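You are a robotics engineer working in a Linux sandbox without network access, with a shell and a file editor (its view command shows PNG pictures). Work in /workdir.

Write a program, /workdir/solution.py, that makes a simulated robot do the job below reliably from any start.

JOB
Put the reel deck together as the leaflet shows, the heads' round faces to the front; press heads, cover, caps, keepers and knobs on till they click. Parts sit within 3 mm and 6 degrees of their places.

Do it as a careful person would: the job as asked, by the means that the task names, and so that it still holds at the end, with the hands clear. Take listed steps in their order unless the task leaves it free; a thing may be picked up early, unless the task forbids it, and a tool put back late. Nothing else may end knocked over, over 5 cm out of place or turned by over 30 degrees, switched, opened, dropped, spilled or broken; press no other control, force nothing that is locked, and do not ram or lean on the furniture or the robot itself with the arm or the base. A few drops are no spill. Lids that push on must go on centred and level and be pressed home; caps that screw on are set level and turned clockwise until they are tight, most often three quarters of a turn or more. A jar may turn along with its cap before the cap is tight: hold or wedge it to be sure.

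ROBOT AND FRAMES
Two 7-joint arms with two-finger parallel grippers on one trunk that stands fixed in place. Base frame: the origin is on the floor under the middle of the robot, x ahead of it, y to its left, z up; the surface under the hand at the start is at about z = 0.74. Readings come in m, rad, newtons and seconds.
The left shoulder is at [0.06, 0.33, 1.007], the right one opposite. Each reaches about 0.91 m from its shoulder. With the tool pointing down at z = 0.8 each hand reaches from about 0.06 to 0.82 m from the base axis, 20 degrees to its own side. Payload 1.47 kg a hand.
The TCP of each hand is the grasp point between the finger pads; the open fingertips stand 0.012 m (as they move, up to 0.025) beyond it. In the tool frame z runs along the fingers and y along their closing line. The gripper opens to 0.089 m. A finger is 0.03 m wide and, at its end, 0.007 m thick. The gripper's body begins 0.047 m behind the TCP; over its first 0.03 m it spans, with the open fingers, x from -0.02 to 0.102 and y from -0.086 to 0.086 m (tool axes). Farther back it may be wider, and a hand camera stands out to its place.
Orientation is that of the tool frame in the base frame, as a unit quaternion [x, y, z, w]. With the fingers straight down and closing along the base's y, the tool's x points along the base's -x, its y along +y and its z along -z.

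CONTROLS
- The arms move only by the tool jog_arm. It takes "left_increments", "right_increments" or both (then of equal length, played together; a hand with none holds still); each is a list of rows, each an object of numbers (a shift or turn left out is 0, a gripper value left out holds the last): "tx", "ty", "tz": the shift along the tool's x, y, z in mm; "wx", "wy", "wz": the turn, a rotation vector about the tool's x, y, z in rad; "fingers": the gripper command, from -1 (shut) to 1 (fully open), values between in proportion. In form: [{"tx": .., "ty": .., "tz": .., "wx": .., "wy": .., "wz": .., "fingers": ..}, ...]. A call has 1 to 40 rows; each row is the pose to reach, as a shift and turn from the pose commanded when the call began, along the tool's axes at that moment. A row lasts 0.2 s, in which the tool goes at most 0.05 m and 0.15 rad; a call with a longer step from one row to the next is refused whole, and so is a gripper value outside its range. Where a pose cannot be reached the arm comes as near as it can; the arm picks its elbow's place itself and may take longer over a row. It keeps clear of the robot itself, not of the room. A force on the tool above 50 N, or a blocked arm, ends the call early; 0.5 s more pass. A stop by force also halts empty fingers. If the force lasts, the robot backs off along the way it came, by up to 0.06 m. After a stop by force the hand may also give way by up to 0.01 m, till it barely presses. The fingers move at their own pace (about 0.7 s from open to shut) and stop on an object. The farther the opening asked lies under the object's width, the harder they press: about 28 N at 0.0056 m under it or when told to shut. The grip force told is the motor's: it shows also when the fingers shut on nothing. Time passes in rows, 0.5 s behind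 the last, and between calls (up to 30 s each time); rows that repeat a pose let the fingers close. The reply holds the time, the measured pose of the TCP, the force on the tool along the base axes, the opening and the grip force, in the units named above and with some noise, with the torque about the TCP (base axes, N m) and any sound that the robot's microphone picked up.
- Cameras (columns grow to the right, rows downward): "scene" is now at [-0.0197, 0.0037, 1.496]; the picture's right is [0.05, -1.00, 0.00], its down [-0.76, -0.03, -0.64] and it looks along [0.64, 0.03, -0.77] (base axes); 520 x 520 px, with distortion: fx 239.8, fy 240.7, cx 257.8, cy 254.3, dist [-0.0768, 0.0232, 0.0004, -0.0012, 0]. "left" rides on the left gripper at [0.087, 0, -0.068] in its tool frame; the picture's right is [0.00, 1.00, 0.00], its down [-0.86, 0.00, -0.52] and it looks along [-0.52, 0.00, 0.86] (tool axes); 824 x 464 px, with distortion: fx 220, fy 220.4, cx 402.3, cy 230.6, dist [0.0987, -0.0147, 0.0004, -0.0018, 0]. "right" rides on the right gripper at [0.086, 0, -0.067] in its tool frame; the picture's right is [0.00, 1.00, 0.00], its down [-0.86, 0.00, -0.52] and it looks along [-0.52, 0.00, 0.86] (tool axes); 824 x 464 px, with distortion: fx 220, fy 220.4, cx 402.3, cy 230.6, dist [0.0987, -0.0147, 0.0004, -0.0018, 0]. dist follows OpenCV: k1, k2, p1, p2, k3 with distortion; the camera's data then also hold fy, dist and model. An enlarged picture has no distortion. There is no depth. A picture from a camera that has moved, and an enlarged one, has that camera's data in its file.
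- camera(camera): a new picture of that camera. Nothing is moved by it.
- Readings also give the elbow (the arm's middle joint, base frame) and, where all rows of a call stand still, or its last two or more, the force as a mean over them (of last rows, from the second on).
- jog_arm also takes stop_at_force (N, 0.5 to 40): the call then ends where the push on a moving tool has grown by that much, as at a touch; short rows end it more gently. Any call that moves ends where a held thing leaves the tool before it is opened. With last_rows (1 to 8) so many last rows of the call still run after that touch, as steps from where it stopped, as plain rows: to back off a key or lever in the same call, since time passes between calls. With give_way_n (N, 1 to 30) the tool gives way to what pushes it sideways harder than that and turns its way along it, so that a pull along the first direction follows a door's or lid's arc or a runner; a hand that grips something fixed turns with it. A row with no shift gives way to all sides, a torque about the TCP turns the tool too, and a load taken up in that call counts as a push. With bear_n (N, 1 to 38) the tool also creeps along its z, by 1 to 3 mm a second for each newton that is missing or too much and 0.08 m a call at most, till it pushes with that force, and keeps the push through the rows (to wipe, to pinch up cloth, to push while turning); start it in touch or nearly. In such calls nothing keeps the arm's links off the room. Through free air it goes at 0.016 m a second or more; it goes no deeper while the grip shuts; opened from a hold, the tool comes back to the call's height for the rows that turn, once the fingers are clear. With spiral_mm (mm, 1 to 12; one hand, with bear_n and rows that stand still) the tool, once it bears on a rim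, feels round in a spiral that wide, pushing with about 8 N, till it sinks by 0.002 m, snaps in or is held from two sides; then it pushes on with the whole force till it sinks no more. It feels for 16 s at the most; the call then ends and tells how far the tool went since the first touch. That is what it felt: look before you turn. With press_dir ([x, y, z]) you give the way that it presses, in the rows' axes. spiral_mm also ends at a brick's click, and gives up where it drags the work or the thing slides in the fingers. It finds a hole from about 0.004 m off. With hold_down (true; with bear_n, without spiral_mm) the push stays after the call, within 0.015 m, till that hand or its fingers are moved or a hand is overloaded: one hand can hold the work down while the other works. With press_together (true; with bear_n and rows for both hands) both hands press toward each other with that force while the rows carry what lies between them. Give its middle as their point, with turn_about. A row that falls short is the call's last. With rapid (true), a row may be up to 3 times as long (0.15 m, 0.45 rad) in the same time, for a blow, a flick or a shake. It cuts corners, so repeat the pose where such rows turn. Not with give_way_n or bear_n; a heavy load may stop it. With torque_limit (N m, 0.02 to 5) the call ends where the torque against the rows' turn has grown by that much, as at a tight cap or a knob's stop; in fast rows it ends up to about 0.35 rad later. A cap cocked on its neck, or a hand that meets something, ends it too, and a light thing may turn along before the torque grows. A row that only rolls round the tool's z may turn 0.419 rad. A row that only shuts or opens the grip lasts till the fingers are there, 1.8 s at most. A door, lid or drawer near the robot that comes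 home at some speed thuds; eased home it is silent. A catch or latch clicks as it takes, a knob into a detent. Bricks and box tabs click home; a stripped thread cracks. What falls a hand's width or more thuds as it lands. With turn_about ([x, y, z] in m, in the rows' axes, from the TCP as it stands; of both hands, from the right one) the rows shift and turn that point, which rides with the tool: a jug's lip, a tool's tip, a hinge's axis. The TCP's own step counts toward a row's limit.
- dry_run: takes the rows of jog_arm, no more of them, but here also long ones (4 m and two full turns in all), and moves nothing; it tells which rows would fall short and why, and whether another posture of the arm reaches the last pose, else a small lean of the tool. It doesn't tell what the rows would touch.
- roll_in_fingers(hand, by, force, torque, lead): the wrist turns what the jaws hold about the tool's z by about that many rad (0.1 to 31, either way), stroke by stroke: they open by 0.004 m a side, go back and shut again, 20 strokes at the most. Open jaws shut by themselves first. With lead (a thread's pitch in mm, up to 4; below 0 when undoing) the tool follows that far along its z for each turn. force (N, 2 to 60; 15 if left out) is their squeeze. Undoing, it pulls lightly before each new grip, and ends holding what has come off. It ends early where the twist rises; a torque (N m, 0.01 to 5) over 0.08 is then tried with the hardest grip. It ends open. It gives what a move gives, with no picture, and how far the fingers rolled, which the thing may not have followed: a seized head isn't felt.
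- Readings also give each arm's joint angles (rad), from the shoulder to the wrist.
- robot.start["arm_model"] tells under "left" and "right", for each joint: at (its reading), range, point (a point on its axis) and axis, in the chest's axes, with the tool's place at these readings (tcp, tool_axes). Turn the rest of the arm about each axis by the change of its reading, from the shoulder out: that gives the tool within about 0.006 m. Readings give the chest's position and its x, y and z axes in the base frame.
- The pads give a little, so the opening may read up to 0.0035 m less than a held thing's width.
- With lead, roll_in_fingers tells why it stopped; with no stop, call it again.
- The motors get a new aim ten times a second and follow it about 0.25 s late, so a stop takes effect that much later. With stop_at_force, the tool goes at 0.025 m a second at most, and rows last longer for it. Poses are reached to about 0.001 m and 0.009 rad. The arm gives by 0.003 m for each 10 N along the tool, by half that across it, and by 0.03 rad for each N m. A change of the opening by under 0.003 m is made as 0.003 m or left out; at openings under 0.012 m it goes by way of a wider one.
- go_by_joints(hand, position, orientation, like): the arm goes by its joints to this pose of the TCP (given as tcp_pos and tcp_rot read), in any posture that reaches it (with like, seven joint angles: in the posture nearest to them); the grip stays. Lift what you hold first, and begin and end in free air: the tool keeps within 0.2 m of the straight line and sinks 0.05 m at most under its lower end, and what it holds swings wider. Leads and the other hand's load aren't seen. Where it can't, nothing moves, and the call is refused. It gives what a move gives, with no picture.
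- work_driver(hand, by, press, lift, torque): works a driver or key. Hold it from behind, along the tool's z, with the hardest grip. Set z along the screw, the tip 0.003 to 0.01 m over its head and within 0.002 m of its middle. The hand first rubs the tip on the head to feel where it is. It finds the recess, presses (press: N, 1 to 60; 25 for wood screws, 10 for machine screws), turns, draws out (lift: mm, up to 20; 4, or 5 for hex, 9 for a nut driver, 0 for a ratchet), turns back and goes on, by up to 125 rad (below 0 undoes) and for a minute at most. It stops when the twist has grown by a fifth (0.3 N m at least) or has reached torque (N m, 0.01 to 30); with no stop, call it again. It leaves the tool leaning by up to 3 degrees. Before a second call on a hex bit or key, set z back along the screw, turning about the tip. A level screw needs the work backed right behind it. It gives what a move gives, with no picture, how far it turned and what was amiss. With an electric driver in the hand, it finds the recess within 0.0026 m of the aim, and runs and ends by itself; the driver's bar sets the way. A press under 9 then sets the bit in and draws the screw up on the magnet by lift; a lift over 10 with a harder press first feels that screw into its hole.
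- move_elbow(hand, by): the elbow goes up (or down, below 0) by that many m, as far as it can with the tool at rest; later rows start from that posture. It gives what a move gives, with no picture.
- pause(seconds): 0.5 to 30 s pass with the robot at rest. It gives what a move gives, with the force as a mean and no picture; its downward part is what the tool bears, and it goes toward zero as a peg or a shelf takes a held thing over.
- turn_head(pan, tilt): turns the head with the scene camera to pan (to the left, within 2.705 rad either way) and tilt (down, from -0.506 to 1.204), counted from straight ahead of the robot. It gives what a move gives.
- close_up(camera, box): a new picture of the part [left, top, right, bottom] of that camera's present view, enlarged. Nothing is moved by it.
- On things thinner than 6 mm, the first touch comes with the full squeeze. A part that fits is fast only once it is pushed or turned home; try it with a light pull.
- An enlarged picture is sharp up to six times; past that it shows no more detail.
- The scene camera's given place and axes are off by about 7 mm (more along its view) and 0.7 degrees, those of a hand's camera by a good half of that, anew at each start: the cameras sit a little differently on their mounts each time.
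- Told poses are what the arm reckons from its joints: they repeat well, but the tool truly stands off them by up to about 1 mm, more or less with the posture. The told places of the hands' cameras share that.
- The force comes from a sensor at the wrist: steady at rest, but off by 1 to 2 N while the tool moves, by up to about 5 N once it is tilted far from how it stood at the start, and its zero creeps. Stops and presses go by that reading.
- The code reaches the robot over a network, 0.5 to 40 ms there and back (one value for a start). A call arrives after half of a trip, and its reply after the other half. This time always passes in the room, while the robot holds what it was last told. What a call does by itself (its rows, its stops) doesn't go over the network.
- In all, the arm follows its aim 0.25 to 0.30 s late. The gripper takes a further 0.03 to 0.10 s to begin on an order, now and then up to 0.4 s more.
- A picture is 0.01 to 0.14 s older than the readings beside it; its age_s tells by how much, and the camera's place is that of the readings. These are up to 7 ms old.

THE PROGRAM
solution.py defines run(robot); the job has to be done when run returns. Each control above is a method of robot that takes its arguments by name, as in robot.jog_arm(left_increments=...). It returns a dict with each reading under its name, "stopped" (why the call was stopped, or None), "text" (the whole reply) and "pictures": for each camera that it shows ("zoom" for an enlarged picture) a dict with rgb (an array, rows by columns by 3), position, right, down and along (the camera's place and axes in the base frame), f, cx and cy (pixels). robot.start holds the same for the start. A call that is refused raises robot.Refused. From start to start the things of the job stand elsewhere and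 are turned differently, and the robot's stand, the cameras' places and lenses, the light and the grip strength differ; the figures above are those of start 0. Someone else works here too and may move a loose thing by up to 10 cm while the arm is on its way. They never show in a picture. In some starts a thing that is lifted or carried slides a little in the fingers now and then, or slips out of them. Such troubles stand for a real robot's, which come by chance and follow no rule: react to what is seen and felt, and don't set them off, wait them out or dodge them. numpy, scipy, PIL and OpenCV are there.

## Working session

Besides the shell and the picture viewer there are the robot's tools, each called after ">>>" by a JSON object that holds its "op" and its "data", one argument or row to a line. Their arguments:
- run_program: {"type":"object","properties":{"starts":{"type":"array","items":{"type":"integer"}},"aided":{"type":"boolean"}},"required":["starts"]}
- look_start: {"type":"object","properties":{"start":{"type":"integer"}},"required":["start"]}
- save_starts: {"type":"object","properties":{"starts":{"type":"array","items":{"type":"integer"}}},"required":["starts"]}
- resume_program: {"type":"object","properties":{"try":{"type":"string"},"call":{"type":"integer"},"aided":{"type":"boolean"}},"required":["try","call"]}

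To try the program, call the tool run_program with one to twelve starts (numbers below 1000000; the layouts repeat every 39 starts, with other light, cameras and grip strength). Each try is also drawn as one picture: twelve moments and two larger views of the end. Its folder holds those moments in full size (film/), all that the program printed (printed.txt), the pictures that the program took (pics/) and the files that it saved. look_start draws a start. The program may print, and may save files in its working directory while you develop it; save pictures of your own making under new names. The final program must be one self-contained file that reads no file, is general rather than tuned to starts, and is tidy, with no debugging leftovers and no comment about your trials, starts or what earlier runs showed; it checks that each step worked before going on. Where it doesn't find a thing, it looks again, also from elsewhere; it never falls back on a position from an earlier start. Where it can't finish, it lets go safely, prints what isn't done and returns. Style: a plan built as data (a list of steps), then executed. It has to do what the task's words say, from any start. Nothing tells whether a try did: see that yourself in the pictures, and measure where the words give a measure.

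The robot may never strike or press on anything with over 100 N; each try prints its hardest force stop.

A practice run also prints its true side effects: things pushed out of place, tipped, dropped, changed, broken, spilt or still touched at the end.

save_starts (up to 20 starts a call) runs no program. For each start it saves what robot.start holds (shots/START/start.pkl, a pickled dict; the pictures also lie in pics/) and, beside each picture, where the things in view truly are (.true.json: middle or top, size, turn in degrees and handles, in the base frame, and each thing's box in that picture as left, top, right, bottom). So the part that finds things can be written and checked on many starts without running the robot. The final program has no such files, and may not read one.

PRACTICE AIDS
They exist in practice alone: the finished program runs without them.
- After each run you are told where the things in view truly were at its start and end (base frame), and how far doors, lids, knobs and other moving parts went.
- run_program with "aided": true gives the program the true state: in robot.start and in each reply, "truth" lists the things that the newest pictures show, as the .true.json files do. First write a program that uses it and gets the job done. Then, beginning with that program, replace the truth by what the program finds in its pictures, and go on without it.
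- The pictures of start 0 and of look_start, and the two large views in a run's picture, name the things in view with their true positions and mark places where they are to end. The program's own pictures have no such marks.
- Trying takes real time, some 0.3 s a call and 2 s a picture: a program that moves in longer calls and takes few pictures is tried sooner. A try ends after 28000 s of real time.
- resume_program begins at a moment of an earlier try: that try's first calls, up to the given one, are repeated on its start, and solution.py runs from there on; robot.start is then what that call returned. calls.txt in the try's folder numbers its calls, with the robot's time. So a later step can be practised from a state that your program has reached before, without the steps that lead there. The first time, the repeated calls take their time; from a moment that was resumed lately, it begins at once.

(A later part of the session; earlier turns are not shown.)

```bash
cd /workdir; cat src/70_work.py
```

```text
# ---------------------------------------------------------------- doing the job

class Cornered(Setback):
    """The hands cannot get at a part."""


class Mover:
    """Takes the hands about over the bench; `load` is the part in the hand, at its pose in the tool's frame."""
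    HOVER = 19

    def __init__(self, rig):
        self.rig, self.arms, self.bench, self.load = rig, rig.arms, None, None

    def bulk(self, arm):
        """Points on the hand and on its load."""
        finger, body = hand_points(10 * int(arm.width / 10))
        points = [finger[::3], body]
        if self.load:
            points.append(apply(self.load.pose, self.load.part.shape.skin[::3]))
        return np.concatenate(points)

    def park(self, arm):
        if not arm.parked:
            self.cross(arm, arm.home)

    def travel(self, arm, goal, width=None):
        for other in self.arms:
            if other is not arm:
                self.park(other)
        if not (self.load and self.carry(arm, goal)):
            self.cross(arm, goal, width)

    def carry(self, arm, goal):
        """Takes the load gently and low over the bench, where a fall would do no harm; tells whether it could."""
        chain, start, relief = arm.chain, arm.aim, self.bench.relief().grown(12)
        relief.z = np.maximum(relief.z, TRAY + 13)
        (last,), (strain,) = chain.solve(goal)
        count = 2 + int(max(apart(start, goal)[0] / 20, np.degrees(np.abs(last - arm.joints).max()) / 6.5))
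        postures = np.linspace(arm.joints, last, count)
        way = chain.forward(postures)[0]
        way[:, :3, 3] = np.linspace(start, goal, count)[:, :3, 3]
        heights = maximum_filter1d(way[:, 2, 3] + self.HOVER - relief.under(way, self.bulk(arm)), 3)
        way[:, 2, 3] = np.minimum(np.maximum.accumulate(heights), np.maximum.accumulate(heights[::-1])[::-1])
        strains = chain.strain(*chain.refine(way, postures, 12))
        log('carry', count, way[:, 2, 3].round(), strains.max())  #D
        if max(strain, strains.max()) > 6:
            return False
        arm.jog(*way, goal, step=25)
        return arm.is_at(goal, 6)

    def cross(self, arm, goal, width=None):
        """Goes straight to a near pose, and else up, across by the joints at the lowest safe height, and down."""
        chain, start, points, relief = arm.chain, arm.aim, self.bulk(arm), self.bench.relief().grown(10)
        (last,), (strain,) = chain.solve(goal)
        if not np.isfinite(strain):
            raise Setback(f'the {arm.side} arm cannot reach where it should go')
        far, turned_by = apart(start, goal)
        if far < 130 and turned_by < 40 and np.abs(last - arm.joints).max() < 1:
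            if relief.under(between(start, goal, 8), points).min() > 4:
                return arm.jog(goal, width=width)
        up, over = (shift(z=max(0, 8 - relief.under([T], points)[0])) @ T for T in (start, goal))
        for back, level in product((0, 70, 140), np.arange(min(up[2, 3], over[2, 3]), 1130, 15)):
            leave, arrive = (shift(-back, 0, max(0, level - T[2, 3])) @ T for T in (up, over))
            if relief.under(between(up, leave, 6) + between(over, arrive, 6), points).min() < 6:
                continue
            ends, miss = chain.refine(np.array([leave, arrive]), [arm.joints, last])
            if miss.max() < 1 and ends[:, 3].min() > 0.5:
                if relief.under(chain.sweep(*ends), points).min() > 20:
                    if apart(start, leave)[0] > 1 or width is not None:
                        arm.jog(up, leave, width=width)
                    arm.swing_to(ends[1])
                    return arm.jog(over, goal) if apart(arrive, goal)[0] > 1 else None
        raise Setback(f'the {arm.side} hand has no free way')

    def view(self, arm, points, distance, tilt=20, yaw=None, width=None):
        """A picture of the points by a hand's camera, from as near to this tilt and yaw as is free."""
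        point, relief = np.mean(points, axis=0), self.bench.relief().grown(11)
        yaws, tilts = np.array(list(product(range(0, 360, 15), range(-20, 61, 10)))).T
        hands = np.array([arm.facing(point, distance, tool(*way)) for way in zip(yaws, tilts)])
        off_yaw = np.abs((yaws - (heading(arm.pose[:, 0]) if yaw is None else yaw) + 180) % 360 - 180)
        cost = arm.ease(hands, relief) + np.abs(tilts - tilt) / 20 + off_yaw / (300 if yaw is None else 30)
        cost[relief.under(hands, self.bulk(arm)) < 25] = np.inf
        sight = point + np.linspace(0.2, 1, 20)[:, None] * ((hands @ arm.mount)[:, None, :3, 3] - point)
        cost += 3 * (sight[..., 2] < relief.at(sight)).any(1)
        if not np.isfinite(cost.min()):
            raise Setback(f'the {arm.side} hand cannot look there')
        self.travel(arm, hands[cost.argmin()], width)
        return arm.look(points)


class Scout(Mover):
    """Finds the deck and the parts, and learns how the cameras sit on their mounts."""
    HEAD_TURNS = ((0, 0.85), (0.25, 0.95), (-0.25, 0.95))
    DECK_VIEWS = ((100, 10), (50, 40), (-20, 25), (-90, 10), (-160, 5))
    DECK_PATCHES = [(x, y, 0) for y in (170, 57, -57, -170) for x in (-72, 72)]

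    def __init__(self, rig):
        super().__init__(rig)
        self.lenience = 0.

    def overview(self, points):
        return self.rig.scene.take(Camera.told(self.rig.scene.lens), points)

    def tile_views(self):
        return [self.overview(tile + np.c_[oblong(250, 290), np.zeros(4)]) for tile in self.bench.tiles]

    def see_deck(self):
        """A wide picture of the table, and the deck's pose in it."""
        for head in (None, *self.HEAD_TURNS):
            if head:
                self.rig.call('turn_head', pan=head[0], tilt=head[1])
                self.rig.scene.lens = self.rig.call('camera', camera='scene')['pictures']['scene']
            wide = self.overview(np.c_[oblong(520, 760, (650, 0)), [DECK_TOP] * 4])
            deck = find_deck(wide)
            if deck is not None:
                return wide, deck
        raise Setback('the deck is not to be seen')

    def calibrate(self, arm):
        """Finds the deck in views from all round, and the first time also how the hand's camera sits."""
        deck, camera = self.bench.deck, arm.camera
        corners = apply(deck, np.c_[oblong(200, 290, (-15, 0)), np.zeros(4)])
        pictures = [self.view(arm, corners, 250, tilt, arm.sign * yaw) for yaw, tilt in self.DECK_VIEWS]
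        if not camera.calibrated:
            camera.white = plate_colour(pictures, deck)
        for picture in pictures:
            picture.behind(self.bench.mounted(deck), deck[:3, 3], 200).white = np.float32(camera.white)
        deck = shift(*deck[:2, 3], DECK_TOP) @ turn(z=heading(deck[:, 0]))
        sigma = np.r_[np.repeat([6, 1], 3) * (0.01 if camera.calibrated else 1), 20, 20, 0.02, 0.03, 0.03, 2]
        fix, deck, support = align(pictures, deck, camera.fix, sigma)
        log('deck', pz(deck))  #D
        if support < 0.3:
            raise Setback(f'the {arm.side} camera does not make out the deck')
        camera.fix, camera.calibrated, arm.deck, self.bench.deck = fix, True, deck, deck

    def prepare(self):
        for arm in self.arms:
            if self.bench:
                self.park(arm)
            else:
                arm.swing_to(arm.chain.solve(arm.home)[0][0])
        wide, deck = self.see_deck()
        self.bench, scene = Bench(deck), self.rig.scene
        scene.white = plate_colour([wide], deck)
        tiles = self.tile_views()
        self.bench.find_furniture(wide, tiles)
        for arm in self.arms:
            self.calibrate(arm)
        central, deck = [wide, *tiles[2:8]], self.bench.deck
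        sigma = (7, 7, 10, 1, 1, 1)
        fix, _, _ = align([wide], deck, scene.fix, np.r_[sigma, [0.01] * 6])
        x, support = fit(lambda x: [(picture, picture.told @ moved(fix, x), DECK, deck) for picture in central],
                         sigma, (3, 2, 1.5, 1, 1))
        log('scene', pz(moved(fix, x)), support)  #D
        if support > 0.3:
            scene.fix = moved(fix, x)
        for picture in (wide, *tiles):
            picture.pose = picture.told @ scene.fix
        self.bench.find_furniture(wide, tiles)
        self.survey(tiles)

    def survey(self, tiles=None):
        """Finds all parts that are not mounted yet with the scene camera."""
        bench = self.bench
        if not tiles:
            for arm in self.arms:
                self.park(arm)
            tiles = self.tile_views()
            if any(arm.deck is None for arm in self.arms):
                with suppress(Setback):
                    deck = self.see_deck()[1]
                    bench.deck = deck @ turn(z=180 * (deck[:3, 0] @ bench.deck[:3, 0] < 0))
            for arm in self.arms:
                if arm.deck is None:
                    self.calibrate(arm)
        bench.survey(tiles)
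        for picture, tile in zip(tiles, bench.tiles):
            bench.find_rails(picture, tile, 270)
        log('survey', pz(bench.deck), *['\n      %s %.2f t%d %s' % (t.part.name, t.score, t.tilt, t.middle.round()) for t in bench.loose])  #D

    def leads(self, part):
        """Places where a part may be: where it seemed to be, then on and around the deck, then all over the table."""
        bench = self.bench
        yield from [thing for thing in bench.loose if thing.part is part and not thing.sure]
        patches = apply(bench.deck, self.DECK_PATCHES)
        for centres, radius, seek in ((patches, 95, bench.traces), (bench.tiles, 160, bench.spots)):
            finds = []
            for centre in centres:
                with suppress(Setback):
                    arm, centre = self.arms[int(centre[1] < bench.middle[1])], np.r_[centre[:2], bench.floor(centre)]
                    picture = self.view(arm, around(centre, radius), 130 + radius, 30)
                    finds += bench.finds(picture, part, seek(picture, part, centre, radius)[:8])
            log('comb', *['%.2f t%d %s' % (t.score, t.tilt, t.middle.round()) for t in bench.assign(finds, [part] * 4)])  #D
            yield from bench.assign(finds, [part] * 4)

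    def comb(self, part):
        """Follows leads with the hands' cameras while a part is lacking; if all fail, it asks less next time."""
        bench, leads = self.bench, self.leads(part)
        while bench.lacks(part) and (thing := next(leads, None)):
            bench.loose += [thing] * (thing not in bench.loose)
            try:
                self.study(thing)
            except Setback:
                bench.loose.remove(thing)
        if not any(thing.part is part for thing in bench.loose):
            self.lenience += 0.1
            bench.doubted.clear()

    def locate(self, step):
        """The loose parts that would do for a step: the surest ones, the nearest first."""
        things = [thing for thing in self.bench.loose if thing.part is step.part]
        if not things:
            raise Setback(f'no {step.part.name} is to be seen')
        things = [thing for thing in things if thing.sure] or things
        return sorted(things, key=lambda thing: np.linalg.norm(thing.middle - apply(self.bench.deck, step.seat)))

    def study(self, thing):
        """Looks at a loose part from close by and enters how it lies; gives the pictures."""
        bench, part = self.bench, thing.part
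        side = thing.middle[1] - bench.middle[1] + sum(100 * arm.sign for arm in self.arms if not arm.parked)
        arm, radius = self.arms[int(side < 0)], max(70, part.shape.radius + 25)
        aim = thing
        bench.doubted.append(thing)
        for _ in range(2):
            pictures = [self.view(arm, around(aim.middle, radius), 120 + radius, width=part.width + 2 * GAP)]
            guesses = [guess for guess in bench.recognise(pictures[0], thing, aim, radius) if guess.score > 0.38]
            log('guesses', *['%.2f/%d' % (g.score, g.tilt) for g in guesses])  #D
            if not guesses:
                raise Setback(f'the {part.name} is not where it was seen')
            if np.linalg.norm(guesses[0].middle - aim.middle) < radius - part.shape.radius - 5:
                break
            aim = guesses[0]
        first = guesses[0]
        if first.tilt > 7 or first.score < 0.65 or not bench.on_flat(first):
            end_on = heading(first.pose[:, 2]) if part in HEADS and first.tilt > 45 else None
            pictures.append(self.view(arm, around(first.middle, part.shape.radius + 25), 110 + radius, -10, end_on))
            if bench.on_deck(first.middle):
                guesses = [bench.sound(*pictures, thing, guess) for guess in guesses]
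        found = bench.refine(pictures, thing, guesses)
        if found.merit < 1.35 and len(pictures) > 1:
            found = bench.refine(pictures, thing, [found, thing] + bench.recognise(pictures[1], thing, found, radius))
        log('study', found.score, found.tilt, found.middle, found.middle - thing.middle, 'sup', found.support, 'clash', bench.clashes(found), truth(self.rig, part, found.pose))  #D
        if not bench.bears_out(pictures, thing, found, (0.9 if thing.sure else 1.2) - self.lenience):
            raise Setback(f'what was seen is no {part.name}')
        thing.pose, thing.score = bench.levelled(found).pose, max(found.score, 0.6)
        bench.update_near(pictures[0], thing, radius)
        bench.doubted.pop()
        return pictures


class Fitter(Scout):
    """Picks the parts up, turns them over where needed, and mounts them."""
    SETBACKS, STOPS, SPIRALS = 12, 12, (2.5, 3.5, 5)

    def __init__(self, rig):
        super().__init__(rig)
        self.move, self.grip, self.spot = None, 0., None

    def hand_at(self, pose, rise=0.):
        """The tool's pose that has the load so far over a pose."""
        return shift(z=rise) @ pose @ inv(self.load.pose)

    def height_over(self, pose):
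        return (self.move.arm.pose - self.hand_at(pose))[2, 3]

    def holding(self):
        return self.load is not None and self.move.arm.width > 5

    def check_load(self):
        if abs(self.move.arm.width - self.grip) > 3:
            raise Setback(f'the {self.load.part.name} is no longer held as it was')

    def sticks(self, rise):
        """Draws the load up with care; tells whether something held it back."""
        arm = self.move.arm
        arm.jog(shift(z=0.5) @ arm.pose)
        return arm.feel_to(shift(z=rise) @ arm.aim, 6, step=2)

    def is_caught(self):
        """Whether the load is held from both sides, as it is on a pin or in a socket."""
        arm, middle = self.move.arm, shift(z=0.8) @ self.move.arm.pose
        arm.jog(middle, rest=1)
        for side in (1, -1):
            met = arm.feel_to(middle @ shift(y=4.5 * side), 4, step=0.75)
            arm.jog(middle)
            if not met:
                return False
        return True

    def approach(self, thing, choose, shake):
        """Brings a hand over a part, till a last look bears the chosen move out; gives it and the way out."""
        part, pictures = thing.part, self.study(thing)
        for _ in range(3):
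            planner = partial(Planner, self.bench, self.arms, thing, shake)
            move = choose(planner(GAP)) or choose(planner(GAP / 2))
            if not move and part.shape.radius < 25:
                move = planner(GAP / 2, endwise=True).aside()
            if not move:
                dump(self.bench, thing)  #D
                raise Cornered(f'there is no way to take the {part.name} to its place')
            arm, grasp = move.arm, move.start @ move.hold
            log('plan', arm.side, desc(grasp), '->', desc(move.end @ move.hold), 'hold', move.hold[:3, 3], 'lift', move.lift, move.mounts)  #D
            tips = apply(grasp, hand_points(part.width)[0])
            rise = apply(thing.pose, part.shape.skin)[:, 2].max() - tips[:, 2].min()
            back = unit(UP - grasp[2, 1] * grasp[:3, 1])
            self.travel(arm, shift(*back * (rise + 18)) @ grasp, move.opening)
            picture = arm.look(around(thing.middle, part.shape.radius + 12))
            pictures = [p for p in pictures if p.camera is arm.camera] + [picture]
            seen = self.bench.refine(pictures, thing, [Thing(part, move.start)])
            log('hover', rated([picture], part, seen.pose).score, seen.tilt, seen.middle - thing.middle, pz(self.bench.levelled(seen).pose @ inv(move.start))[3:])  #D
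            if rated([picture], part, seen.pose).score < 0.3:
                pictures = self.study(thing)
                continue
            thing.pose = self.bench.levelled(seen).pose
            far, turned_by = apart(thing.pose @ shift(z=part.height / 2), move.start @ shift(z=part.height / 2))
            if far < 2.5 and turned_by < 5:
                return move._replace(start=thing.pose), back * (rise + 3)
        raise Setback(f'the {part.name} is not seen clearly')

    def pick(self, thing, choose, shake):
        self.move, clear = self.approach(thing, choose, shake)
        arm, part, hold, grasp = self.move.arm, thing.part, self.move.hold, self.move.start @ self.move.hold
        arm.reach(shift(*clear) @ grasp)
        if arm.feel_to(grasp, 5, step=3) and apart(arm.pose, grasp)[0] > 1.5:
            raise Setback(f'the fingers met something on their way to the {part.name}')
        log('at grasp', arm.pose[:3, 3] - grasp[:3, 3])  #D
        arm.jog(width=0)
        self.load, self.grip = Thing(part, inv(arm.pose) @ self.move.start), arm.width
        self.load.pose[1, 3] = inv(hold)[1, 3]
        if not -3.7 < arm.width - span(part, inv(hold))[1] < (3.4 if part is COVER else 2):
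            self.bench.doubted += [thing] * (not self.holding())
            self.let_go()
            raise Setback(f'the {part.name} is not properly between the fingers')
        self.bench.loose.remove(thing)
        if not self.bench.on_deck(thing.middle):
            arm.jog(shift(*clear) @ arm.aim, step=12)
        elif self.sticks(clear[2]):
            self.bench.doubted.append(thing)
            self.let_go()
            raise Setback(f'the {part.name} does not come off the deck')

    def take(self, thing, step, shake):
        """Picks a part up for a step; if it is cornered, shoves it free or else picks up a neighbour."""
        try:
            self.pick(thing, lambda planner: planner.best(step), shake)
        except Cornered:
            stroke = Planner(self.bench, self.arms, thing, shake).stroke()
            if stroke:
                self.sweep(stroke)
                raise
            others = [other for other in self.bench.loose if other is not thing]
            gaps = [np.linalg.norm(other.middle - thing.middle) - other.part.shape.radius for other in others]
            if min(gaps, default=np.inf) > thing.part.shape.radius + 60:
                raise
            self.pick(others[np.argmin(gaps + 15 * shake * np.random.rand(len(gaps)))], Planner.aside, shake)

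    def sweep(self, stroke):
        """Makes a light stroke with the shut fingers; where they come down on something, they drag it along."""
        arm, start, travel, _ = stroke
        log('shove', arm.side, desc(start), travel)  #D
        self.travel(arm, shift(z=30) @ start, 0)
        if arm.feel_to(start, 3, step=2):
            arm.jog(shift(z=-2.5 * arm.GIVE) @ arm.aim)
        arm.feel_to(shift(*travel) @ arm.aim, 14 if self.bench.on_deck(start[:3, 3]) else 7, step=2)
        arm.jog(shift(z=30) @ arm.aim, step=10)

    def see_load(self, also):
        """Enters how the load sits in the fingers; gives the picture, which shows some other points too."""
        arm, part = self.move.arm, self.load.part
        skin = apply(arm.pose @ self.load.pose, part.shape.skin)
        picture = arm.look(np.r_[also, skin, skin - self.HOVER * UP, around(skin.mean(0), 28)])
        self.check_load()
        pose = in_fingers(picture, part, picture.hand @ self.load.pose)
        log('held', pz(self.load.pose), truth(self.rig, part, pose))  #D
        self.load.pose = inv(picture.hand) @ pose
        picture.own.append((part.shape, pose))
        return picture

    def see_seat(self, picture, step):
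        """The deck's pose as a picture shows it at the pin or socket of a step."""
        arm, top = self.move.arm, shift(*step.seat[:2], step.entry)
        pin = arm.deck @ top
        picture.behind(self.bench.mounted(arm.deck), pin[:3, 3], 150)
        log('edges', len(picture.outline(DECK, arm.deck)[0]))  #D
        if len(picture.outline(DECK, arm.deck)[0]) < 40:
            return arm.deck
        x, support = fit(lambda x: [(picture, picture.pose, DECK, moved(pin, x) @ inv(top))],
                         (1.5, 1.5, 1.5, 0.4, 0.4, 0.4), (2.5, 1.5, 1, 0.6, 0.4, 0.4))
        seen, = picture.on_level(picture.project(pin[:3, 3] + x[:3]), pin[2, 3])
        log('seat', seen - pin[:3, 3], x, support)  #D
        if support < 0.2:
            arm.deck = None
            raise Setback('the deck is not where it was seen')
        return placed(pin, seen) @ inv(top)

    def let_go(self):
        """Opens the fingers, wide where there is room, and draws them off."""
        arm, part, width = self.move.arm, self.load.part, int(self.grip + 1)
        roomy = self.bench.relief().grown(5).under([arm.pose], hand_points(width, 3 * GAP)[0])[0] > -2
        arm.jog(width=width + (6 if roomy else 2) * GAP, rest=1)
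        self.load = None
        arm.jog(shift(z=part.height + 12) @ arm.aim, step=10)

    def set_down(self, pose, lift=0.):
        """Leaves the load on the table at a pose, lowered till it touches unless the hand has to stay higher."""
        arm, part = self.move.arm, self.load.part
        self.travel(arm, self.hand_at(pose, lift + self.HOVER))
        arm.feel_to(self.hand_at(pose, lift - 0.5 if lift > 0.5 else -4), 4, step=1.3)
        log('set down', arm.pose[:3, 3] - self.hand_at(pose)[:3, 3])  #D
        thing = Thing(part, arm.pose @ self.load.pose)
        self.let_go()
        self.bench.loose.append(thing)

    def line_up(self, step):
        """Holds the load a little over its pin or socket; gives the pose in which it will be seated."""
        arm, rise = self.move.arm, step.entry - step.seat[2] + self.HOVER
        seat = arm.deck @ self.spot
        for _ in range(3):
            self.travel(arm, self.hand_at(seat, rise))
            picture = self.see_load(around(seat[:3, 3], max(45, step.part.shape.radius + 15)))
            seat = self.see_seat(picture, step) @ self.spot
            if np.linalg.norm((arm.pose - self.hand_at(seat))[:2, 3]) < 4 and self.height_over(seat) > rise - 15:
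                break
        arm.reach(self.hand_at(seat, min(rise, self.height_over(seat))))
        return seat

    def thread(self, step):
        """Threads the load on, feeling round for the way where it doesn't go at once; gives its height."""
        arm, part, entry, clicks = self.move.arm, step.part, step.entry - step.seat[2], self.rig.clicks
        low = self.move.lift if self.move.lift > 0.5 else -1
        threaded = (entry + max(low, 4 if part in HEADS else 1)) / 2

        def is_deep():
            return self.height_over(seat) < (threaded if self.holding() else entry - 3)

        for spiral in self.SPIRALS:
            seat = self.line_up(step)
            if not arm.feel_to(self.hand_at(seat, entry + 4), 4, step=3):
                arm.feel_to(self.hand_at(seat, low), 4)
            log('foot', arm.pose[:3, 3] - self.hand_at(seat)[:3, 3])  #D
            if self.holding() and self.rig.clicks == clicks and not is_deep():
                arm.press(18 if part.clicks else 10, spiral_mm=spiral)
                log('spiralled', arm.pose[:3, 3] - self.hand_at(seat)[:3, 3])  #D
            true_to_line = np.linalg.norm((arm.pose - self.hand_at(seat))[:2, 3]) < spiral + 2
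            if self.rig.clicks > clicks or is_deep() and true_to_line and part is not COVER:
                return self.height_over(seat)
            self.check_load()
            if self.is_caught() or self.sticks(max(entry + self.HOVER - self.height_over(seat), 10)):
                log('caught')  #D
                return self.height_over(seat)
        arm.deck = None
        raise Setback(f'the {part.name} does not go on')

    def push(self, step, risen):
        """Presses on a part with the lowest spot of the fingertips; gives its height over its seat."""
        arm, part = self.move.arm, step.part
        width, slope = 0 if part.clicks else 12, arm.aim[2, 0]
        tip = apply(placed(arm.aim, 0), [-15 * np.sign(slope) * (abs(slope) > 0.08), 0, fingertip(width)])
        home = placed(arm.aim, apply(arm.deck, step.seat) + UP * part.height - tip)
        arm.jog(shift(z=8) @ arm.aim, width=width)
        arm.reach(shift(z=np.clip(risen, 0, step.entry - step.seat[2]) + 5) @ home)
        if arm.feel_to(shift(z=-4) @ home, 4):
            arm.press(35 if part.clicks else 10)
        risen = (arm.pose - home)[2, 3]
        arm.jog(shift(z=15) @ arm.pose)
        log('proud', risen, self.rig.clicks)  #D
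        return risen

    def drive_home(self, step, risen):
        """Pushes on a part that sits on its pin or socket, till it clicks or is felt to be home."""
        clicks = self.rig.clicks
        for _ in range(3):
            risen = self.push(step, risen)
            if self.rig.clicks > clicks or abs(risen) < (0.6 if step.part.clicks else 1.8):
                return
        if risen < -1.8:
            self.spot = None
        if abs(risen) > 1.8:
            self.move.arm.deck = None
            raise Setback(f'the {step.part.name} does not go home')

    def mount(self, step):
        """Puts the load on its seat, and makes sure by the click or by touch that it is home."""
        arm, part, clicks = self.move.arm, step.part, self.rig.clicks
        self.spot = inv(self.bench.deck) @ self.move.end
        risen = self.thread(step)
        if part.clicks and self.rig.clicks == clicks and self.holding():
            arm.press(20, give_way_n=4)
            log('pressed', self.height_over(arm.deck @ self.spot), self.rig.clicks - clicks)  #D
        self.let_go()
        if not (self.rig.clicks > clicks if part.clicks else abs(risen) < 1.8):
            self.drive_home(step, risen)

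    def left_on_pin(self, step):
        """Whether a part sits on its pin or socket although its mounting went wrong; if so, it is driven home."""
        arm, part, entry = self.move.arm, step.part, step.entry - step.seat[2]
        seat = arm.deck @ self.spot
        picture = self.view(arm, around(seat[:3, 3] + UP * entry, part.shape.radius + 35), 150 + part.shape.radius)
        picture.behind(self.bench.mounted(arm.deck), seat[:3, 3], 60)
        _, pose = search(picture.coarse(seat[:3, 3], 0.7), part.shape, [seat], np.arange(entry)[:, None] * UP)[0]
        pose, support = fit_pose([picture], part.shape, pose, sigma=(0.7, 0.7, 1, 2, 2, 2))
        found = rated([picture], part, pose)
        log('on pin', found.score, support, (found.pose - seat)[:3, 3])  #D
        if found.score + 0.6 * support < 0.7:
            self.spot = None
            return False
        self.bench.loose = [thing for thing in self.bench.loose if not thing.overlaps(found)]
        self.travel(arm, shift(z=entry + part.height + 15) @ seat @ self.move.hold)
        self.drive_home(step, (found.pose - seat)[2, 3])
        return True

    def recover(self):
        """Puts back what is still held, and gets the hand clear."""
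        if self.holding():
            with suppress(Setback):
                if not self.sticks(20):
                    self.set_down(self.move.start)
        if self.load:
            self.let_go()

    def carry_out(self, step):
        """Does one step of the plan; after a setback it looks the table over anew and tries again."""
        setbacks, stale, self.spot, self.lenience = 0, False, None, 0.
        for _ in range(self.SETBACKS + self.STOPS):
            try:
                if stale:
                    self.survey()
                    if self.spot is not None and self.left_on_pin(step):
                        return
                    self.comb(step.part)
                stale, things = False, self.locate(step)
                self.take(things[setbacks // 3 % len(things)], step, 0.7 * np.clip(setbacks - 1, 0, 3))
                if self.move.mounts:
                    return self.mount(step)
                self.set_down(self.move.end, self.move.lift)
            except Setback as setback:
                log('SETBACK', setback)  #D
                setbacks, stale = setbacks + 1, True
                with suppress(Setback):
                    self.recover()
                if setbacks == self.SETBACKS or self.lenience > 0.35:
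                    raise
        raise Setback(f'the {step.part.name} does not come to lie so that it can be mounted')

    def finish(self):
        for action in (self.recover, *(partial(self.park, arm) for arm in self.arms if self.bench)):
            with suppress(Setback):
                action()


def run(robot):
    fitter, to_do = Fitter(Rig(robot)), list(PLAN)
    try:
        try:
            fitter.prepare()
        except Setback:
            fitter.prepare()
        while to_do:
            log('=====', to_do[0].part.name, to_do[0].seat, 'cpu %.0f' % time.process_time())  #D
            fitter.carry_out(to_do[0])
            fitter.bench.done.append(to_do.pop(0))
    except Setback as setback:
        print(f'Stopped: {setback}. Not mounted: {", ".join(step.part.name for step in to_do)}.')
    else:
        print('The reel deck is put together.')
    fitter.finish()
```

```bash
cd /workdir; ls runs | tr '\n' ' '; ./build.sh; cat dev/dbg.py; cat dig.py; cat src/60_plan.py
```

```text
002_start0 004_start1 004_start10 004_start11 004_start12 004_start2 004_start3 004_start4 004_start5 004_start6 004_start7 004_start8 004_start9 005_start0 006_start0 007_start0 008_start0 009_start0 010_start1 010_start12 010_start13 010_start15 010_start17 010_start2 010_start20 010_start22 010_start23 010_start4 010_start5 010_start9 011_start0 011_start2 012_start0 013_start0 013_start1 013_start2 013_start3 014_start0 014_start1 014_start3 015_start0 015_start13 015_start2 015_start20 015_start22 015_start23 015_start4 015_start9 016_start1 016_start4 017_start2 017_start23 017_start4 017_start9 018_start12 018_start13 018_start2 018_start23 019_start1 019_start13 019_start15 019_start20 020_start40 020_start46 020_start53 021_start41 021_start48 021_start53 021_start62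 022_start40 022_start43 022_start59 022_start62 023_start40 024_start62 025_start59 2090 solution.py


import pickle, time
LOG = open('log.txt', 'w')
def fmt(x):
    if isinstance(x, np.ndarray): return str(np.round(x, 2).tolist())
    if isinstance(x, (float, np.floating)): return '%.2f' % x
    return str(x)
def log(*a): print(*map(fmt, a), file=LOG, flush=True)
def pz(T): return np.r_[T[:3, 3], turn_of(T)]
def desc(T): return '(%d,%d,%d y%d t%d)' % (*T[:3, 3], heading(T[:, 0]), np.degrees(np.arcsin(T[2, 0])))
_call = Rig.call
STD = ('t:', 'left_', 'right_', 'chest', 'head pan', 'right joints allow', 'left joints allow')
def call(self, control, **kw):
    self.n = getattr(self, 'n', 0) + 1
    try: r = _call(self, control, **kw)
    except Exception as e:
        log('   REFUSED', control, e); raise
    if 't' in r and control != 'close_up':
        h = kw.get('hand') or ('left' if 'left_increments' in kw else 'right')
        extra = [l[:130] for l in r['text'].split('\n') if not l.startswith(STD)]
        log('   #%d' % self.n, '%.1f' % r['t'], control[:3], h[0], ' '.join('%s=%s' % (k[:6], v) for k, v in kw.items() if k in ('stop_at_force', 'bear_n', 'spiral_mm', 'give_way_n')),
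            np.array(r[h + '_tcp_pos']) * 1000, 'F', r[h + '_force'], 'w%.1f' % (r[h + '_width'] * 1000), 'q', np.round(r[h + '_joint angles'], 1), ' | '.join(extra))
    elif control == 'close_up': log('   #%d' % self.n, 'pic', kw['camera'])
    return r
Rig.call = call

def truth(rig, part, pose):
    mid = apply(pose, UP * part.height / 2)
    c = [t for t in rig.state.get('truth') or [] if t['name'].split(' ')[:2] == part.name.split(' ')[:2]]
    if not c: return ''
    t = min(c, key=lambda t: np.linalg.norm(np.array(t['centre']) * 1000 - mid))
    return 'TRUE%s t%s' % ((np.array(t['centre']) * 1000 - mid).round(1).tolist(), t.get('tilt'))

def dump(bench, thing):
    dump.n = getattr(dump, 'n', 0) + 1
    pickle.dump((bench.deck, cv2.imencode('.png', np.uint8(bench.ground.z - 700))[1], cv2.imencode('.png', np.uint8(bench.rails.z - 700))[1], bench.middle, bench.leaflet, len(bench.done),
                 [(t.part.name, t.pose, t.score) for t in bench.loose], bench.loose.index(thing)), open('none%d.pkl' % dump.n, 'wb'))

import resource
_co = Fitter.carry_out
def carry_out(self, step):
    log('rss', resource.getrusage(resource.RUSAGE_SELF).ru_maxrss // 1024)
    return _co(self, step)
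Fitter.carry_out = carry_out
import sys,re
def dig(f):
    out=[];line=''
    for l in open(f):
        l=l.rstrip('\n')
        if l.startswith('====='): out.append(line); line=' '.join(l.split()[1:3])[:9]+':'
        elif l.startswith('plan'):
            m=re.match(r'plan (\w)\w+ \(.* (y\S+ t\S+)\) -> \(.* (y\S+ t\S+)\).* (\w+)$',l); line+=' P%s[%s>%s]%s'%(m[1],m[2].split()[1],m[3].split()[1],'' if m[4]=='True' else 'stop')
        elif l.startswith('SETBACK') and 'practice' not in l: line+=' !!'+re.sub(r'stopped.*?: ','',l[8:])[:48]+'!!'
        elif l.startswith('load'): line+=' L'+l.split()[1][1:4]+(' SLID' if 'SLID' in l else '')
        elif l.startswith('seat'): line+='/'+l.split()[-1][1:]
        elif l.startswith('proud'): line+=' pr%s'%l.split()[1]
        elif l.startswith('pressed'): line+=' ps%s'%l.split()[1]
        elif l.startswith('   #'):
            if 'heard' in l: line+=' <'+l.split('heard:')[1].split('|')[0].strip()[:12]+'>'
            if 'out of reach' in l: line+=' OOR'
        elif l.startswith('foot'): line+=' f%.1f'%eval(l[5:])[2]
        elif l.startswith('spiralled'): line+=' SP%s'%str([round(v,1) for v in eval(l[10:])]).replace(' ','')
        elif 'REFUSED' in l: line+=' ref'
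        elif l.startswith('survey'): line+=' S'
        elif l.startswith('shove'): line+=' SHOVE'
        elif l.startswith('DROP'): line+=' DROP'+l.split()[1]
        elif l.startswith('comb'): line+=' C'+''.join(l.split()[1:2])
        elif l.startswith('on pin'): line+=' pin'+l.split()[2]
        elif l.startswith('carry') and float(l.split()[-1])>6: line+=' nocarry'
    out.append(line); return out
for d in sys.argv[1:]:
    print('##',d); print('\n'.join(dig(d+'/log.txt')))


# ---------------------------------------------------------------- planning how to hold and move a part

GAP = 3.

# hold: the tool in the part's frame; start, end: the part's poses; lift: how far over its end it is let go.
Move = namedtuple('Move', 'arm hold opening start end lift mounts')
Stroke = namedtuple('Stroke', 'arm start travel cost')


def box_points(low, high):
    x, y, z = (np.linspace(a, b, 2 + int((b - a) / 14)) for a, b in zip(low, high))
    points = np.stack(np.meshgrid(x, y, z), -1).reshape(-1, 3)
    return points[((points == low) | (points == high)).any(1)]


@cache
def hand_points(width, gap=GAP):
    """Points on the fingers, as they close in on something that wide, and on the rest of the hand."""
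    tip, side = fingertip(width), width / 2 + gap
    knuckle = 50 + 0.81 * side

    def plate(half, end, ys):
        rim = [(x, end) for x in np.linspace(-half, half, 9)] + [(x, end - d) for x in (half, -half) for d in range(4, 40, 4)]
        return [(x, y, z) for x, z in rim for y in ys]

    finger = plate(15.3, tip, (side - gap + 1, side + 2.5, side + 6.6)) + plate(9, tip - 8.5, (side + 9.5, side + 12.3))
    finger += [(x, side + 12 + t * (knuckle - side - 12), tip - 22 - t * (tip + 16))
               for x in (-9, 0, 9) for t in np.linspace(0, 1, 12)]
    body = [box_points((-25, -knuckle, -70), (33, knuckle, -46)), box_points((33, -13, -97), (105, 13, -63)),
            box_points((-57, -20, -118), (-30, 20, -79))]
    body += [[(45 * np.cos(a), 45 * np.sin(a), z) for a in np.arange(10) * np.pi / 5] for z in range(-240, -80, 30)]
    return np.r_[finger, np.multiply(finger, (1, -1, 1))], np.concatenate(body)


def span(part, pose):
    """The middle and the width of a part's grip zone along y."""
    low, high = part.zone
    endwise = abs(pose[1, 2]) > 0.7
    y = apply(pose, [point for point in part.shape.point if endwise or low < point[2] - 0.5 < high])[:, 1]
    return (y.max() + y.min()) / 2, np.ptp(y)


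@cache
def holds(part, bevels):
    """The ways to hold a part: the tool's poses in its frame, their tilts, and how weak each hold is."""
    tip, (low, high), found = fingertip(part.width), part.zone, []
    flats = {0: (0,)} if part.round else {90: (-12, 0, 12)}
    if part in HEADS:
        flats = {0: (-3, 9), 180: (3, -9), **{yaw: (0,) for yaw in (90, 270) + (47, 133, 227, 313) * bevels}}
    for yaw, across in flats.items():
        contact = apply(turn(z=yaw), [(u, 0, z) for u in across for z in np.arange(low, high + 0.1, 0.5)])
        for tilt in range(-30, 31, 10) if part.shape.radius > 40 else range(-180, 180, 10):
            axes = placed(tool(yaw, tilt), UP * (low + high) / 2)
            axes = axes @ shift(y=span(part, inv(axes))[0])
            x, _, z = apply(inv(axes), contact).T
            for side in (0,) if part is COVER else (0, 4, -4, 8, -8, 11, -11, 14, -14):
                for depth in np.arange(-6, min(12.5, z.max() + 4), 1.5):
                    covered = contact[(np.abs(x - side) < 14.3) & (z < depth - 1)]
                    pose = axes @ shift(side, 0, depth - tip)
                    length = np.ptp(covered[:, 2]) if len(covered) else 0
                    corners = apply(pose, [(15.3, 0, tip), (-15.3, 0, tip)])
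                    if length >= 3.5 and (part not in REELS or corners[:, 2].min() > 13):
                        found.append((pose, tilt, 7 / length + 0.03 * abs(side) + 0.15 * (yaw % 180 > 0) + (yaw % 90 > 0)))
    return tuple(map(np.array, zip(*found)))


@cache
def end_holds(part):
    """The ways to hold a small part that lies by its two ends, in the same form."""
    ways = product([90] if part.round else range(0, 360, 15), (90, -90), range(-12, 13, 4), (-3, 0, 3, 6))
    found = [(shift(z=part.height / 2) @ turn(z=spin) @ turn(x=side) @ shift(x, 0, depth - fingertip(part.height)),
              0, 6 / (depth + 5) + 0.05 * abs(x)) for spin, side, x, depth in ways]
    return tuple(map(np.array, zip(*found)))


def likenesses(part):
    """The turns after which a part looks and fits the same."""
    spins = [turn(z=a) for a in range(0, 360, 15 if part.round else 180 if part is COVER else 360)]
    flips = [shift(z=part.height) @ turn(x=180) @ spin for spin in spins if part in REVERSIBLE]
    return np.array(spins + flips)


class Planner:
    """Chooses arm, hold and way for a loose part, by way of stops on the table where it has to be turned over."""
    STOP = 3.

    def __init__(self, bench, arms, thing, shake=0., gap=GAP, endwise=False):
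        part = thing.part
        self.bench, self.arms, self.thing, self.part, self.shake, self.gap = bench, arms, thing, part, shake, gap
        self.holds, self.tilts, self.weakness = end_holds(part) if endwise else holds(part, bool(thing.on_bevel))
        self.width = part.height if endwise else part.width + 3 * thing.on_bevel
        self.relief = bench.relief(but=thing)
        self.tight, self.soft, self.wide = (self.relief.grown(margin) for margin in (1.5, 5, 11))

    def strains(self, hands):
        """For each arm, how hard it is to bring the hand to each pose."""
        if not len(hands):
            return np.zeros((len(self.arms), 0))
        keys = np.rint(np.c_[hands[:, :3, 3] / 30, hands[:, :3, 0] * 9, hands[:, :3, 2] * 9])
        _, first, which = np.unique(keys, axis=0, return_index=True, return_inverse=True)
        return np.array([arm.ease(hands[first], self.wide)[which.ravel()] for arm in self.arms])

    def costs(self, poses, slack=0.):
        """The cost of each hold at each pose of the part, by arm, and the lift (up to slack) that clears the hand."""
        finger, body = hand_points(self.width, self.gap)
        upward = np.einsum('pk,hkj->phj', poses[:, 2, :3], self.holds[:, :3, :3])
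        i, h = np.nonzero((upward[..., 2] < -0.45) & (np.abs(upward[..., 1]) < (0.05 if slack else 0.55)))
        hands, need = poses[i] @ self.holds[h], np.zeros(len(i))
        for relief, points, margin in ((self.tight, finger[:27:8], 1), (self.wide, body, 5), (self.tight, finger, 1)):
            need = np.maximum(need, margin - relief.under(hands, points))
            i, h, hands, need = (values[need <= slack] for values in (i, h, hands, need))
        hands[:, 2, 3] += need
        cramped = (np.clip(2 - self.soft.under(hands, finger), 0, 4) * 0.35
                   + np.clip(20 - self.wide.under(hands, body), 0, 15) * 0.05)
        askew = 0.4 * (1 + hands[:, 2, 2]) + 4 * np.abs(hands[:, 2, 1])
        cost, lift = np.full((len(self.arms), len(poses), len(self.holds)), np.inf), np.zeros(upward.shape[:2])
        whim = self.shake * (np.random.rand(len(poses))[i] + np.random.rand(36)[self.tilts[h] // 10])
        cost[:, i, h], lift[i, h] = cramped + askew + 0.3 * need + whim + self.strains(hands), need
        return cost, lift

    def room(self):
        """For each spot of flat and free ground, how far it is to the nearest step, thing or table edge."""
        bench = self.bench
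        flat = (self.relief.z == bench.ground.z) & (bench.ground.grown(3).z == bench.ground.z)
        flat &= level_patch(330, 960, bench.middle - [35, 0, 0])
        return depths(flat)

    def free_spots(self, room):
        """Roomy spots on flat ground: one before the deck, and one on the part's side of it."""
        middle, flat = self.bench.middle[1], room.z > 0
        points = room.points(flat, 0)
        points[:, 2] = self.bench.ground.z[flat]
        return [points[np.argmax(np.minimum(room.z[flat], 70) - 0.1 * np.abs(points[:, 1] - y) - 0.02 * points[:, 0])]
                for y in (middle, middle + 300 * np.sign(self.thing.middle[1] - middle))]

    def stops(self):
        """Poses in which the part may rest at a stop, which of them are alike, and the ways to leave it in each."""
        part, room, resting, leaving = self.part, self.room(), [], []
        ways, fallen = [np.eye(4)], part in HEADS and self.thing.tilt > 45
        if part.round or fallen:
            ways += [turn(y=90), turn(y=-90)]
        if fallen and abs(self.thing.pose[2, 1]) > 0.42:
            flat = min(HEAD_FLATS, key=lambda a: angle(turn(z=-a)[:3, 0], self.thing.pose[2, :3]))
            ways.append(turn(y=-90) @ turn(z=flat))
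        for spot, way, a in product(self.free_spots(room), ways, range(0, 360, 30)):
            pose = set_on(part, turn(z=a) @ way, spot)
            risk = part.round and way[2, 2] < 0.5 and spot[2] < TRAY
            if room.at(apply(pose, part.shape.skin)).min() < 3:
                risk = np.inf
            for short in (0, 10, -10, 20, -20) if part.round and part.width < 30 else (0,):
                end = set_on(part, turn(z=a) @ turn(y=short) @ way, spot)
                leaving.append((end, len(resting), risk + 0.04 * abs(short)))
            resting.append(pose)
        resting = np.array(resting)
        keys = np.rint(np.c_[resting[:, :3, 3], resting[:, :3, 2] * 20, resting[:, :3, 0] * 20 * (not part.round)])
        return resting, np.unique(keys, axis=0, return_inverse=True)[1].ravel(), tuple(map(np.array, zip(*leaving)))

    def picks(self):
        """The part's present pose under each of its likenesses, and the cost of each hold at these."""
        start = self.thing.pose
        starts = (start @ turn(z=heading(start[2, :3])) if self.part.round else start) @ likenesses(self.part)
        return starts, self.costs(starts)[0] + self.weakness + [[[0.8 * arm.parked]] for arm in self.arms]

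    def cheapest(self, starts, pick, ends, onward, lift, seats):
        """The cheapest move from one of the starts to one of the ends, of which so many are seats; or None."""
        total = pick.min(1) + onward.min(1)
        a, h = np.unravel_index(total.argmin(), total.shape)
        end = onward[a, :, h].argmin()
        if np.isfinite(total[a, h]):
            return Move(self.arms[a], self.holds[h], self.width + 2 * self.gap, starts[pick[a, :, h].argmin()],
                        ends[end], lift[end, h], end < seats)

    def aside(self):
        """The best move that only takes the part out of the way, or None."""
        ends, _, risk = self.stops()[2]
        leave, lift = self.costs(ends, 0.2)
        return self.cheapest(*self.picks(), ends, leave + (risk + 2 - 2 * ends[:, 2, 2])[:, None], lift, 0)

    def best(self, step):
        """The best next move for a step, or None."""
        part, (starts, pick) = self.part, self.picks()
        seats = self.bench.deck @ shift(*step.seat) @ likenesses(part)
        ends = seats
        put, lift = self.costs(seats, 0. if part.clicks else min(step.entry - step.seat[2] - part.height / 2, 14.))
        onward = mount = put + 0.015 * np.abs(self.tilts) + 0.25 * np.maximum(np.abs(self.tilts - 5) - 30, 0)
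        doubt = 0 if self.thing.tilt < 1 else self.STOP * (0.5 if part.round and part.width > 30 else 2)
        if (pick.min(1) + mount.min(1)).min() + doubt > 2 * self.STOP:
            resting, alike, (leaving, target, risk) = self.stops()
            again = self.costs(resting)[0] + self.weakness
            leave, raised = self.costs(leaving, 4. if part.round else 0.2)
            ends, lift = np.r_[seats, leaving], np.r_[lift, raised]
            for _ in range(2):
                rest = (again + onward.min(1)[:, None]).min((0, 2))
                rest = np.array([rest[alike == kind].min() for kind in alike])
                onward = np.concatenate([mount, leave + (self.STOP + risk + rest[target])[:, None]], 1)
        onward[:, :len(seats)] += doubt
        return self.cheapest(starts, pick, ends, onward, lift, len(seats))

    def headroom(self, starts, travel):
        """How far the shut hand stays over the ground on a level stroke from each of the starts."""
        finger, body = hand_points(0, 0)
        shares = np.linspace(0, 1, 2 + int(np.linalg.norm(travel) / 4))
        hands = np.concatenate([shift(*share * travel) @ starts for share in shares])
        room = np.minimum(self.tight.under(hands, finger) - 1.5, self.soft.under(hands, body) - 4)
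        return room.reshape(-1, len(starts)).min(0)

    def easiest(self, starts, travel, cost):
        """The stroke from one of the starts that costs the least with the arm's strain, or None."""
        starts, cost = starts[np.isfinite(cost)], cost[np.isfinite(cost)]
        cost = cost + self.strains(starts) + self.strains(shift(*travel) @ starts) + 3 * np.abs(starts[:, 2, 0])
        if np.isfinite(cost).any():
            a, k = np.unravel_index(cost.argmin(), cost.shape)
            return Stroke(self.arms[a], starts[k], travel, cost[a, k] + self.shake * np.random.rand())

    def shove(self, way, length, deepest=np.inf):
        """The best stroke that shoves the part from behind so far along a way, or None."""
        skin, travel = apply(self.thing.pose, self.part.shape.skin), (length + 9) * way
        point = self.thing.middle - way * (((self.thing.middle - skin) @ way).max() + 15)
        starts = np.array([placed(tool(heading(way) + side, tilt), point) @ shift(x=x)
                           for side, tilt, x in product((90, -90), range(-20, 21, 10), range(-12, 13, 6))])
        starts[:, 2, 3] -= self.headroom(starts, travel)
        x, _, z = np.array([apply(inv(start), skin).T for start in starts]).transpose(1, 0, 2)
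        bite = np.where(np.abs(x) < 14, fingertip(0) - z, 0).max(1)
        starts[:, 2, 3] += np.maximum(bite - deepest, 0)
        cost = 0.15 * np.abs(x.mean(1)) - 0.4 * np.minimum(bite, 8)
        return self.easiest(starts, travel, np.where(bite < 1.8, np.inf, cost))

    def drag(self, way, length):
        """The best stroke that drags the part by its top so far along a way, or None."""
        skin, travel = apply(self.thing.pose, self.part.shape.skin), (min(length, 45) + 3) * way
        top = skin[skin[:, 2] > skin[:, 2].max() - 2.5].mean(0)
        tips = ((0, 0), (0, 11), (0, -11), (20, 15), (-20, -15), (40, 15))
        starts = np.array([placed(tool(yaw, tilt), top) @ shift(x, y, -fingertip(0))
                           for yaw, (tilt, x), y in product(range(0, 360, 15), tips, (0, 4, -4))])
        room, off = self.headroom(starts, travel), np.linalg.norm((starts[:, :3, 3] - top)[:, :2], axis=1)
        return self.easiest(shift(z=-6) @ starts, travel, np.where(room < 0, np.inf, 0.1 * (off - np.minimum(room, 6))))

    def stroke(self):
        """A stroke that tips a fallen cover back onto its legs, or takes a part to where there is room; or None."""
        bench, thing = self.bench, self.thing
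        if self.part is COVER and 35 < thing.tilt < 110:
            return self.shove(-unit(thing.pose[:3, 2] * (1, 1, 0)), 31, 6.5)
        level = bench.floor(apply(thing.pose, self.part.shape.skin)).min()
        room = depths((np.abs(self.relief.z - level) < 1) & level_patch(410, 1000, bench.middle + [45, 0, 0]))
        ways, lengths = np.array([turn(z=a)[:3, 0] for a in range(0, 360, 10)]), np.arange(0, 290, 3)
        rooms = room.at(thing.middle + ways[:, None] * lengths[:, None])
        least = np.minimum(rooms[0, 0] - 2 + 0.1 * lengths, 0.35 * min(self.part.width, 25))
        gain = np.minimum(rooms, self.part.shape.radius + 25) - rooms[0, 0] - 0.04 * lengths * (1 + ways[:, :1])
        gain[np.maximum.accumulate(rooms < least, axis=1) | (lengths < 9)] = -np.inf
        gains, lengths, strokes = gain.max(1), lengths[gain.argmax(1)], []
        for k, kind in product(np.argsort(-gains)[:min(14, np.isfinite(gains).sum())], (self.shove, self.drag)):
            if stroke := kind(ways[k], lengths[k]):
                strokes.append(stroke._replace(cost=stroke.cost - 0.3 * gains[k]))
        return min(strokes, key=lambda stroke: stroke.cost, default=None)
```

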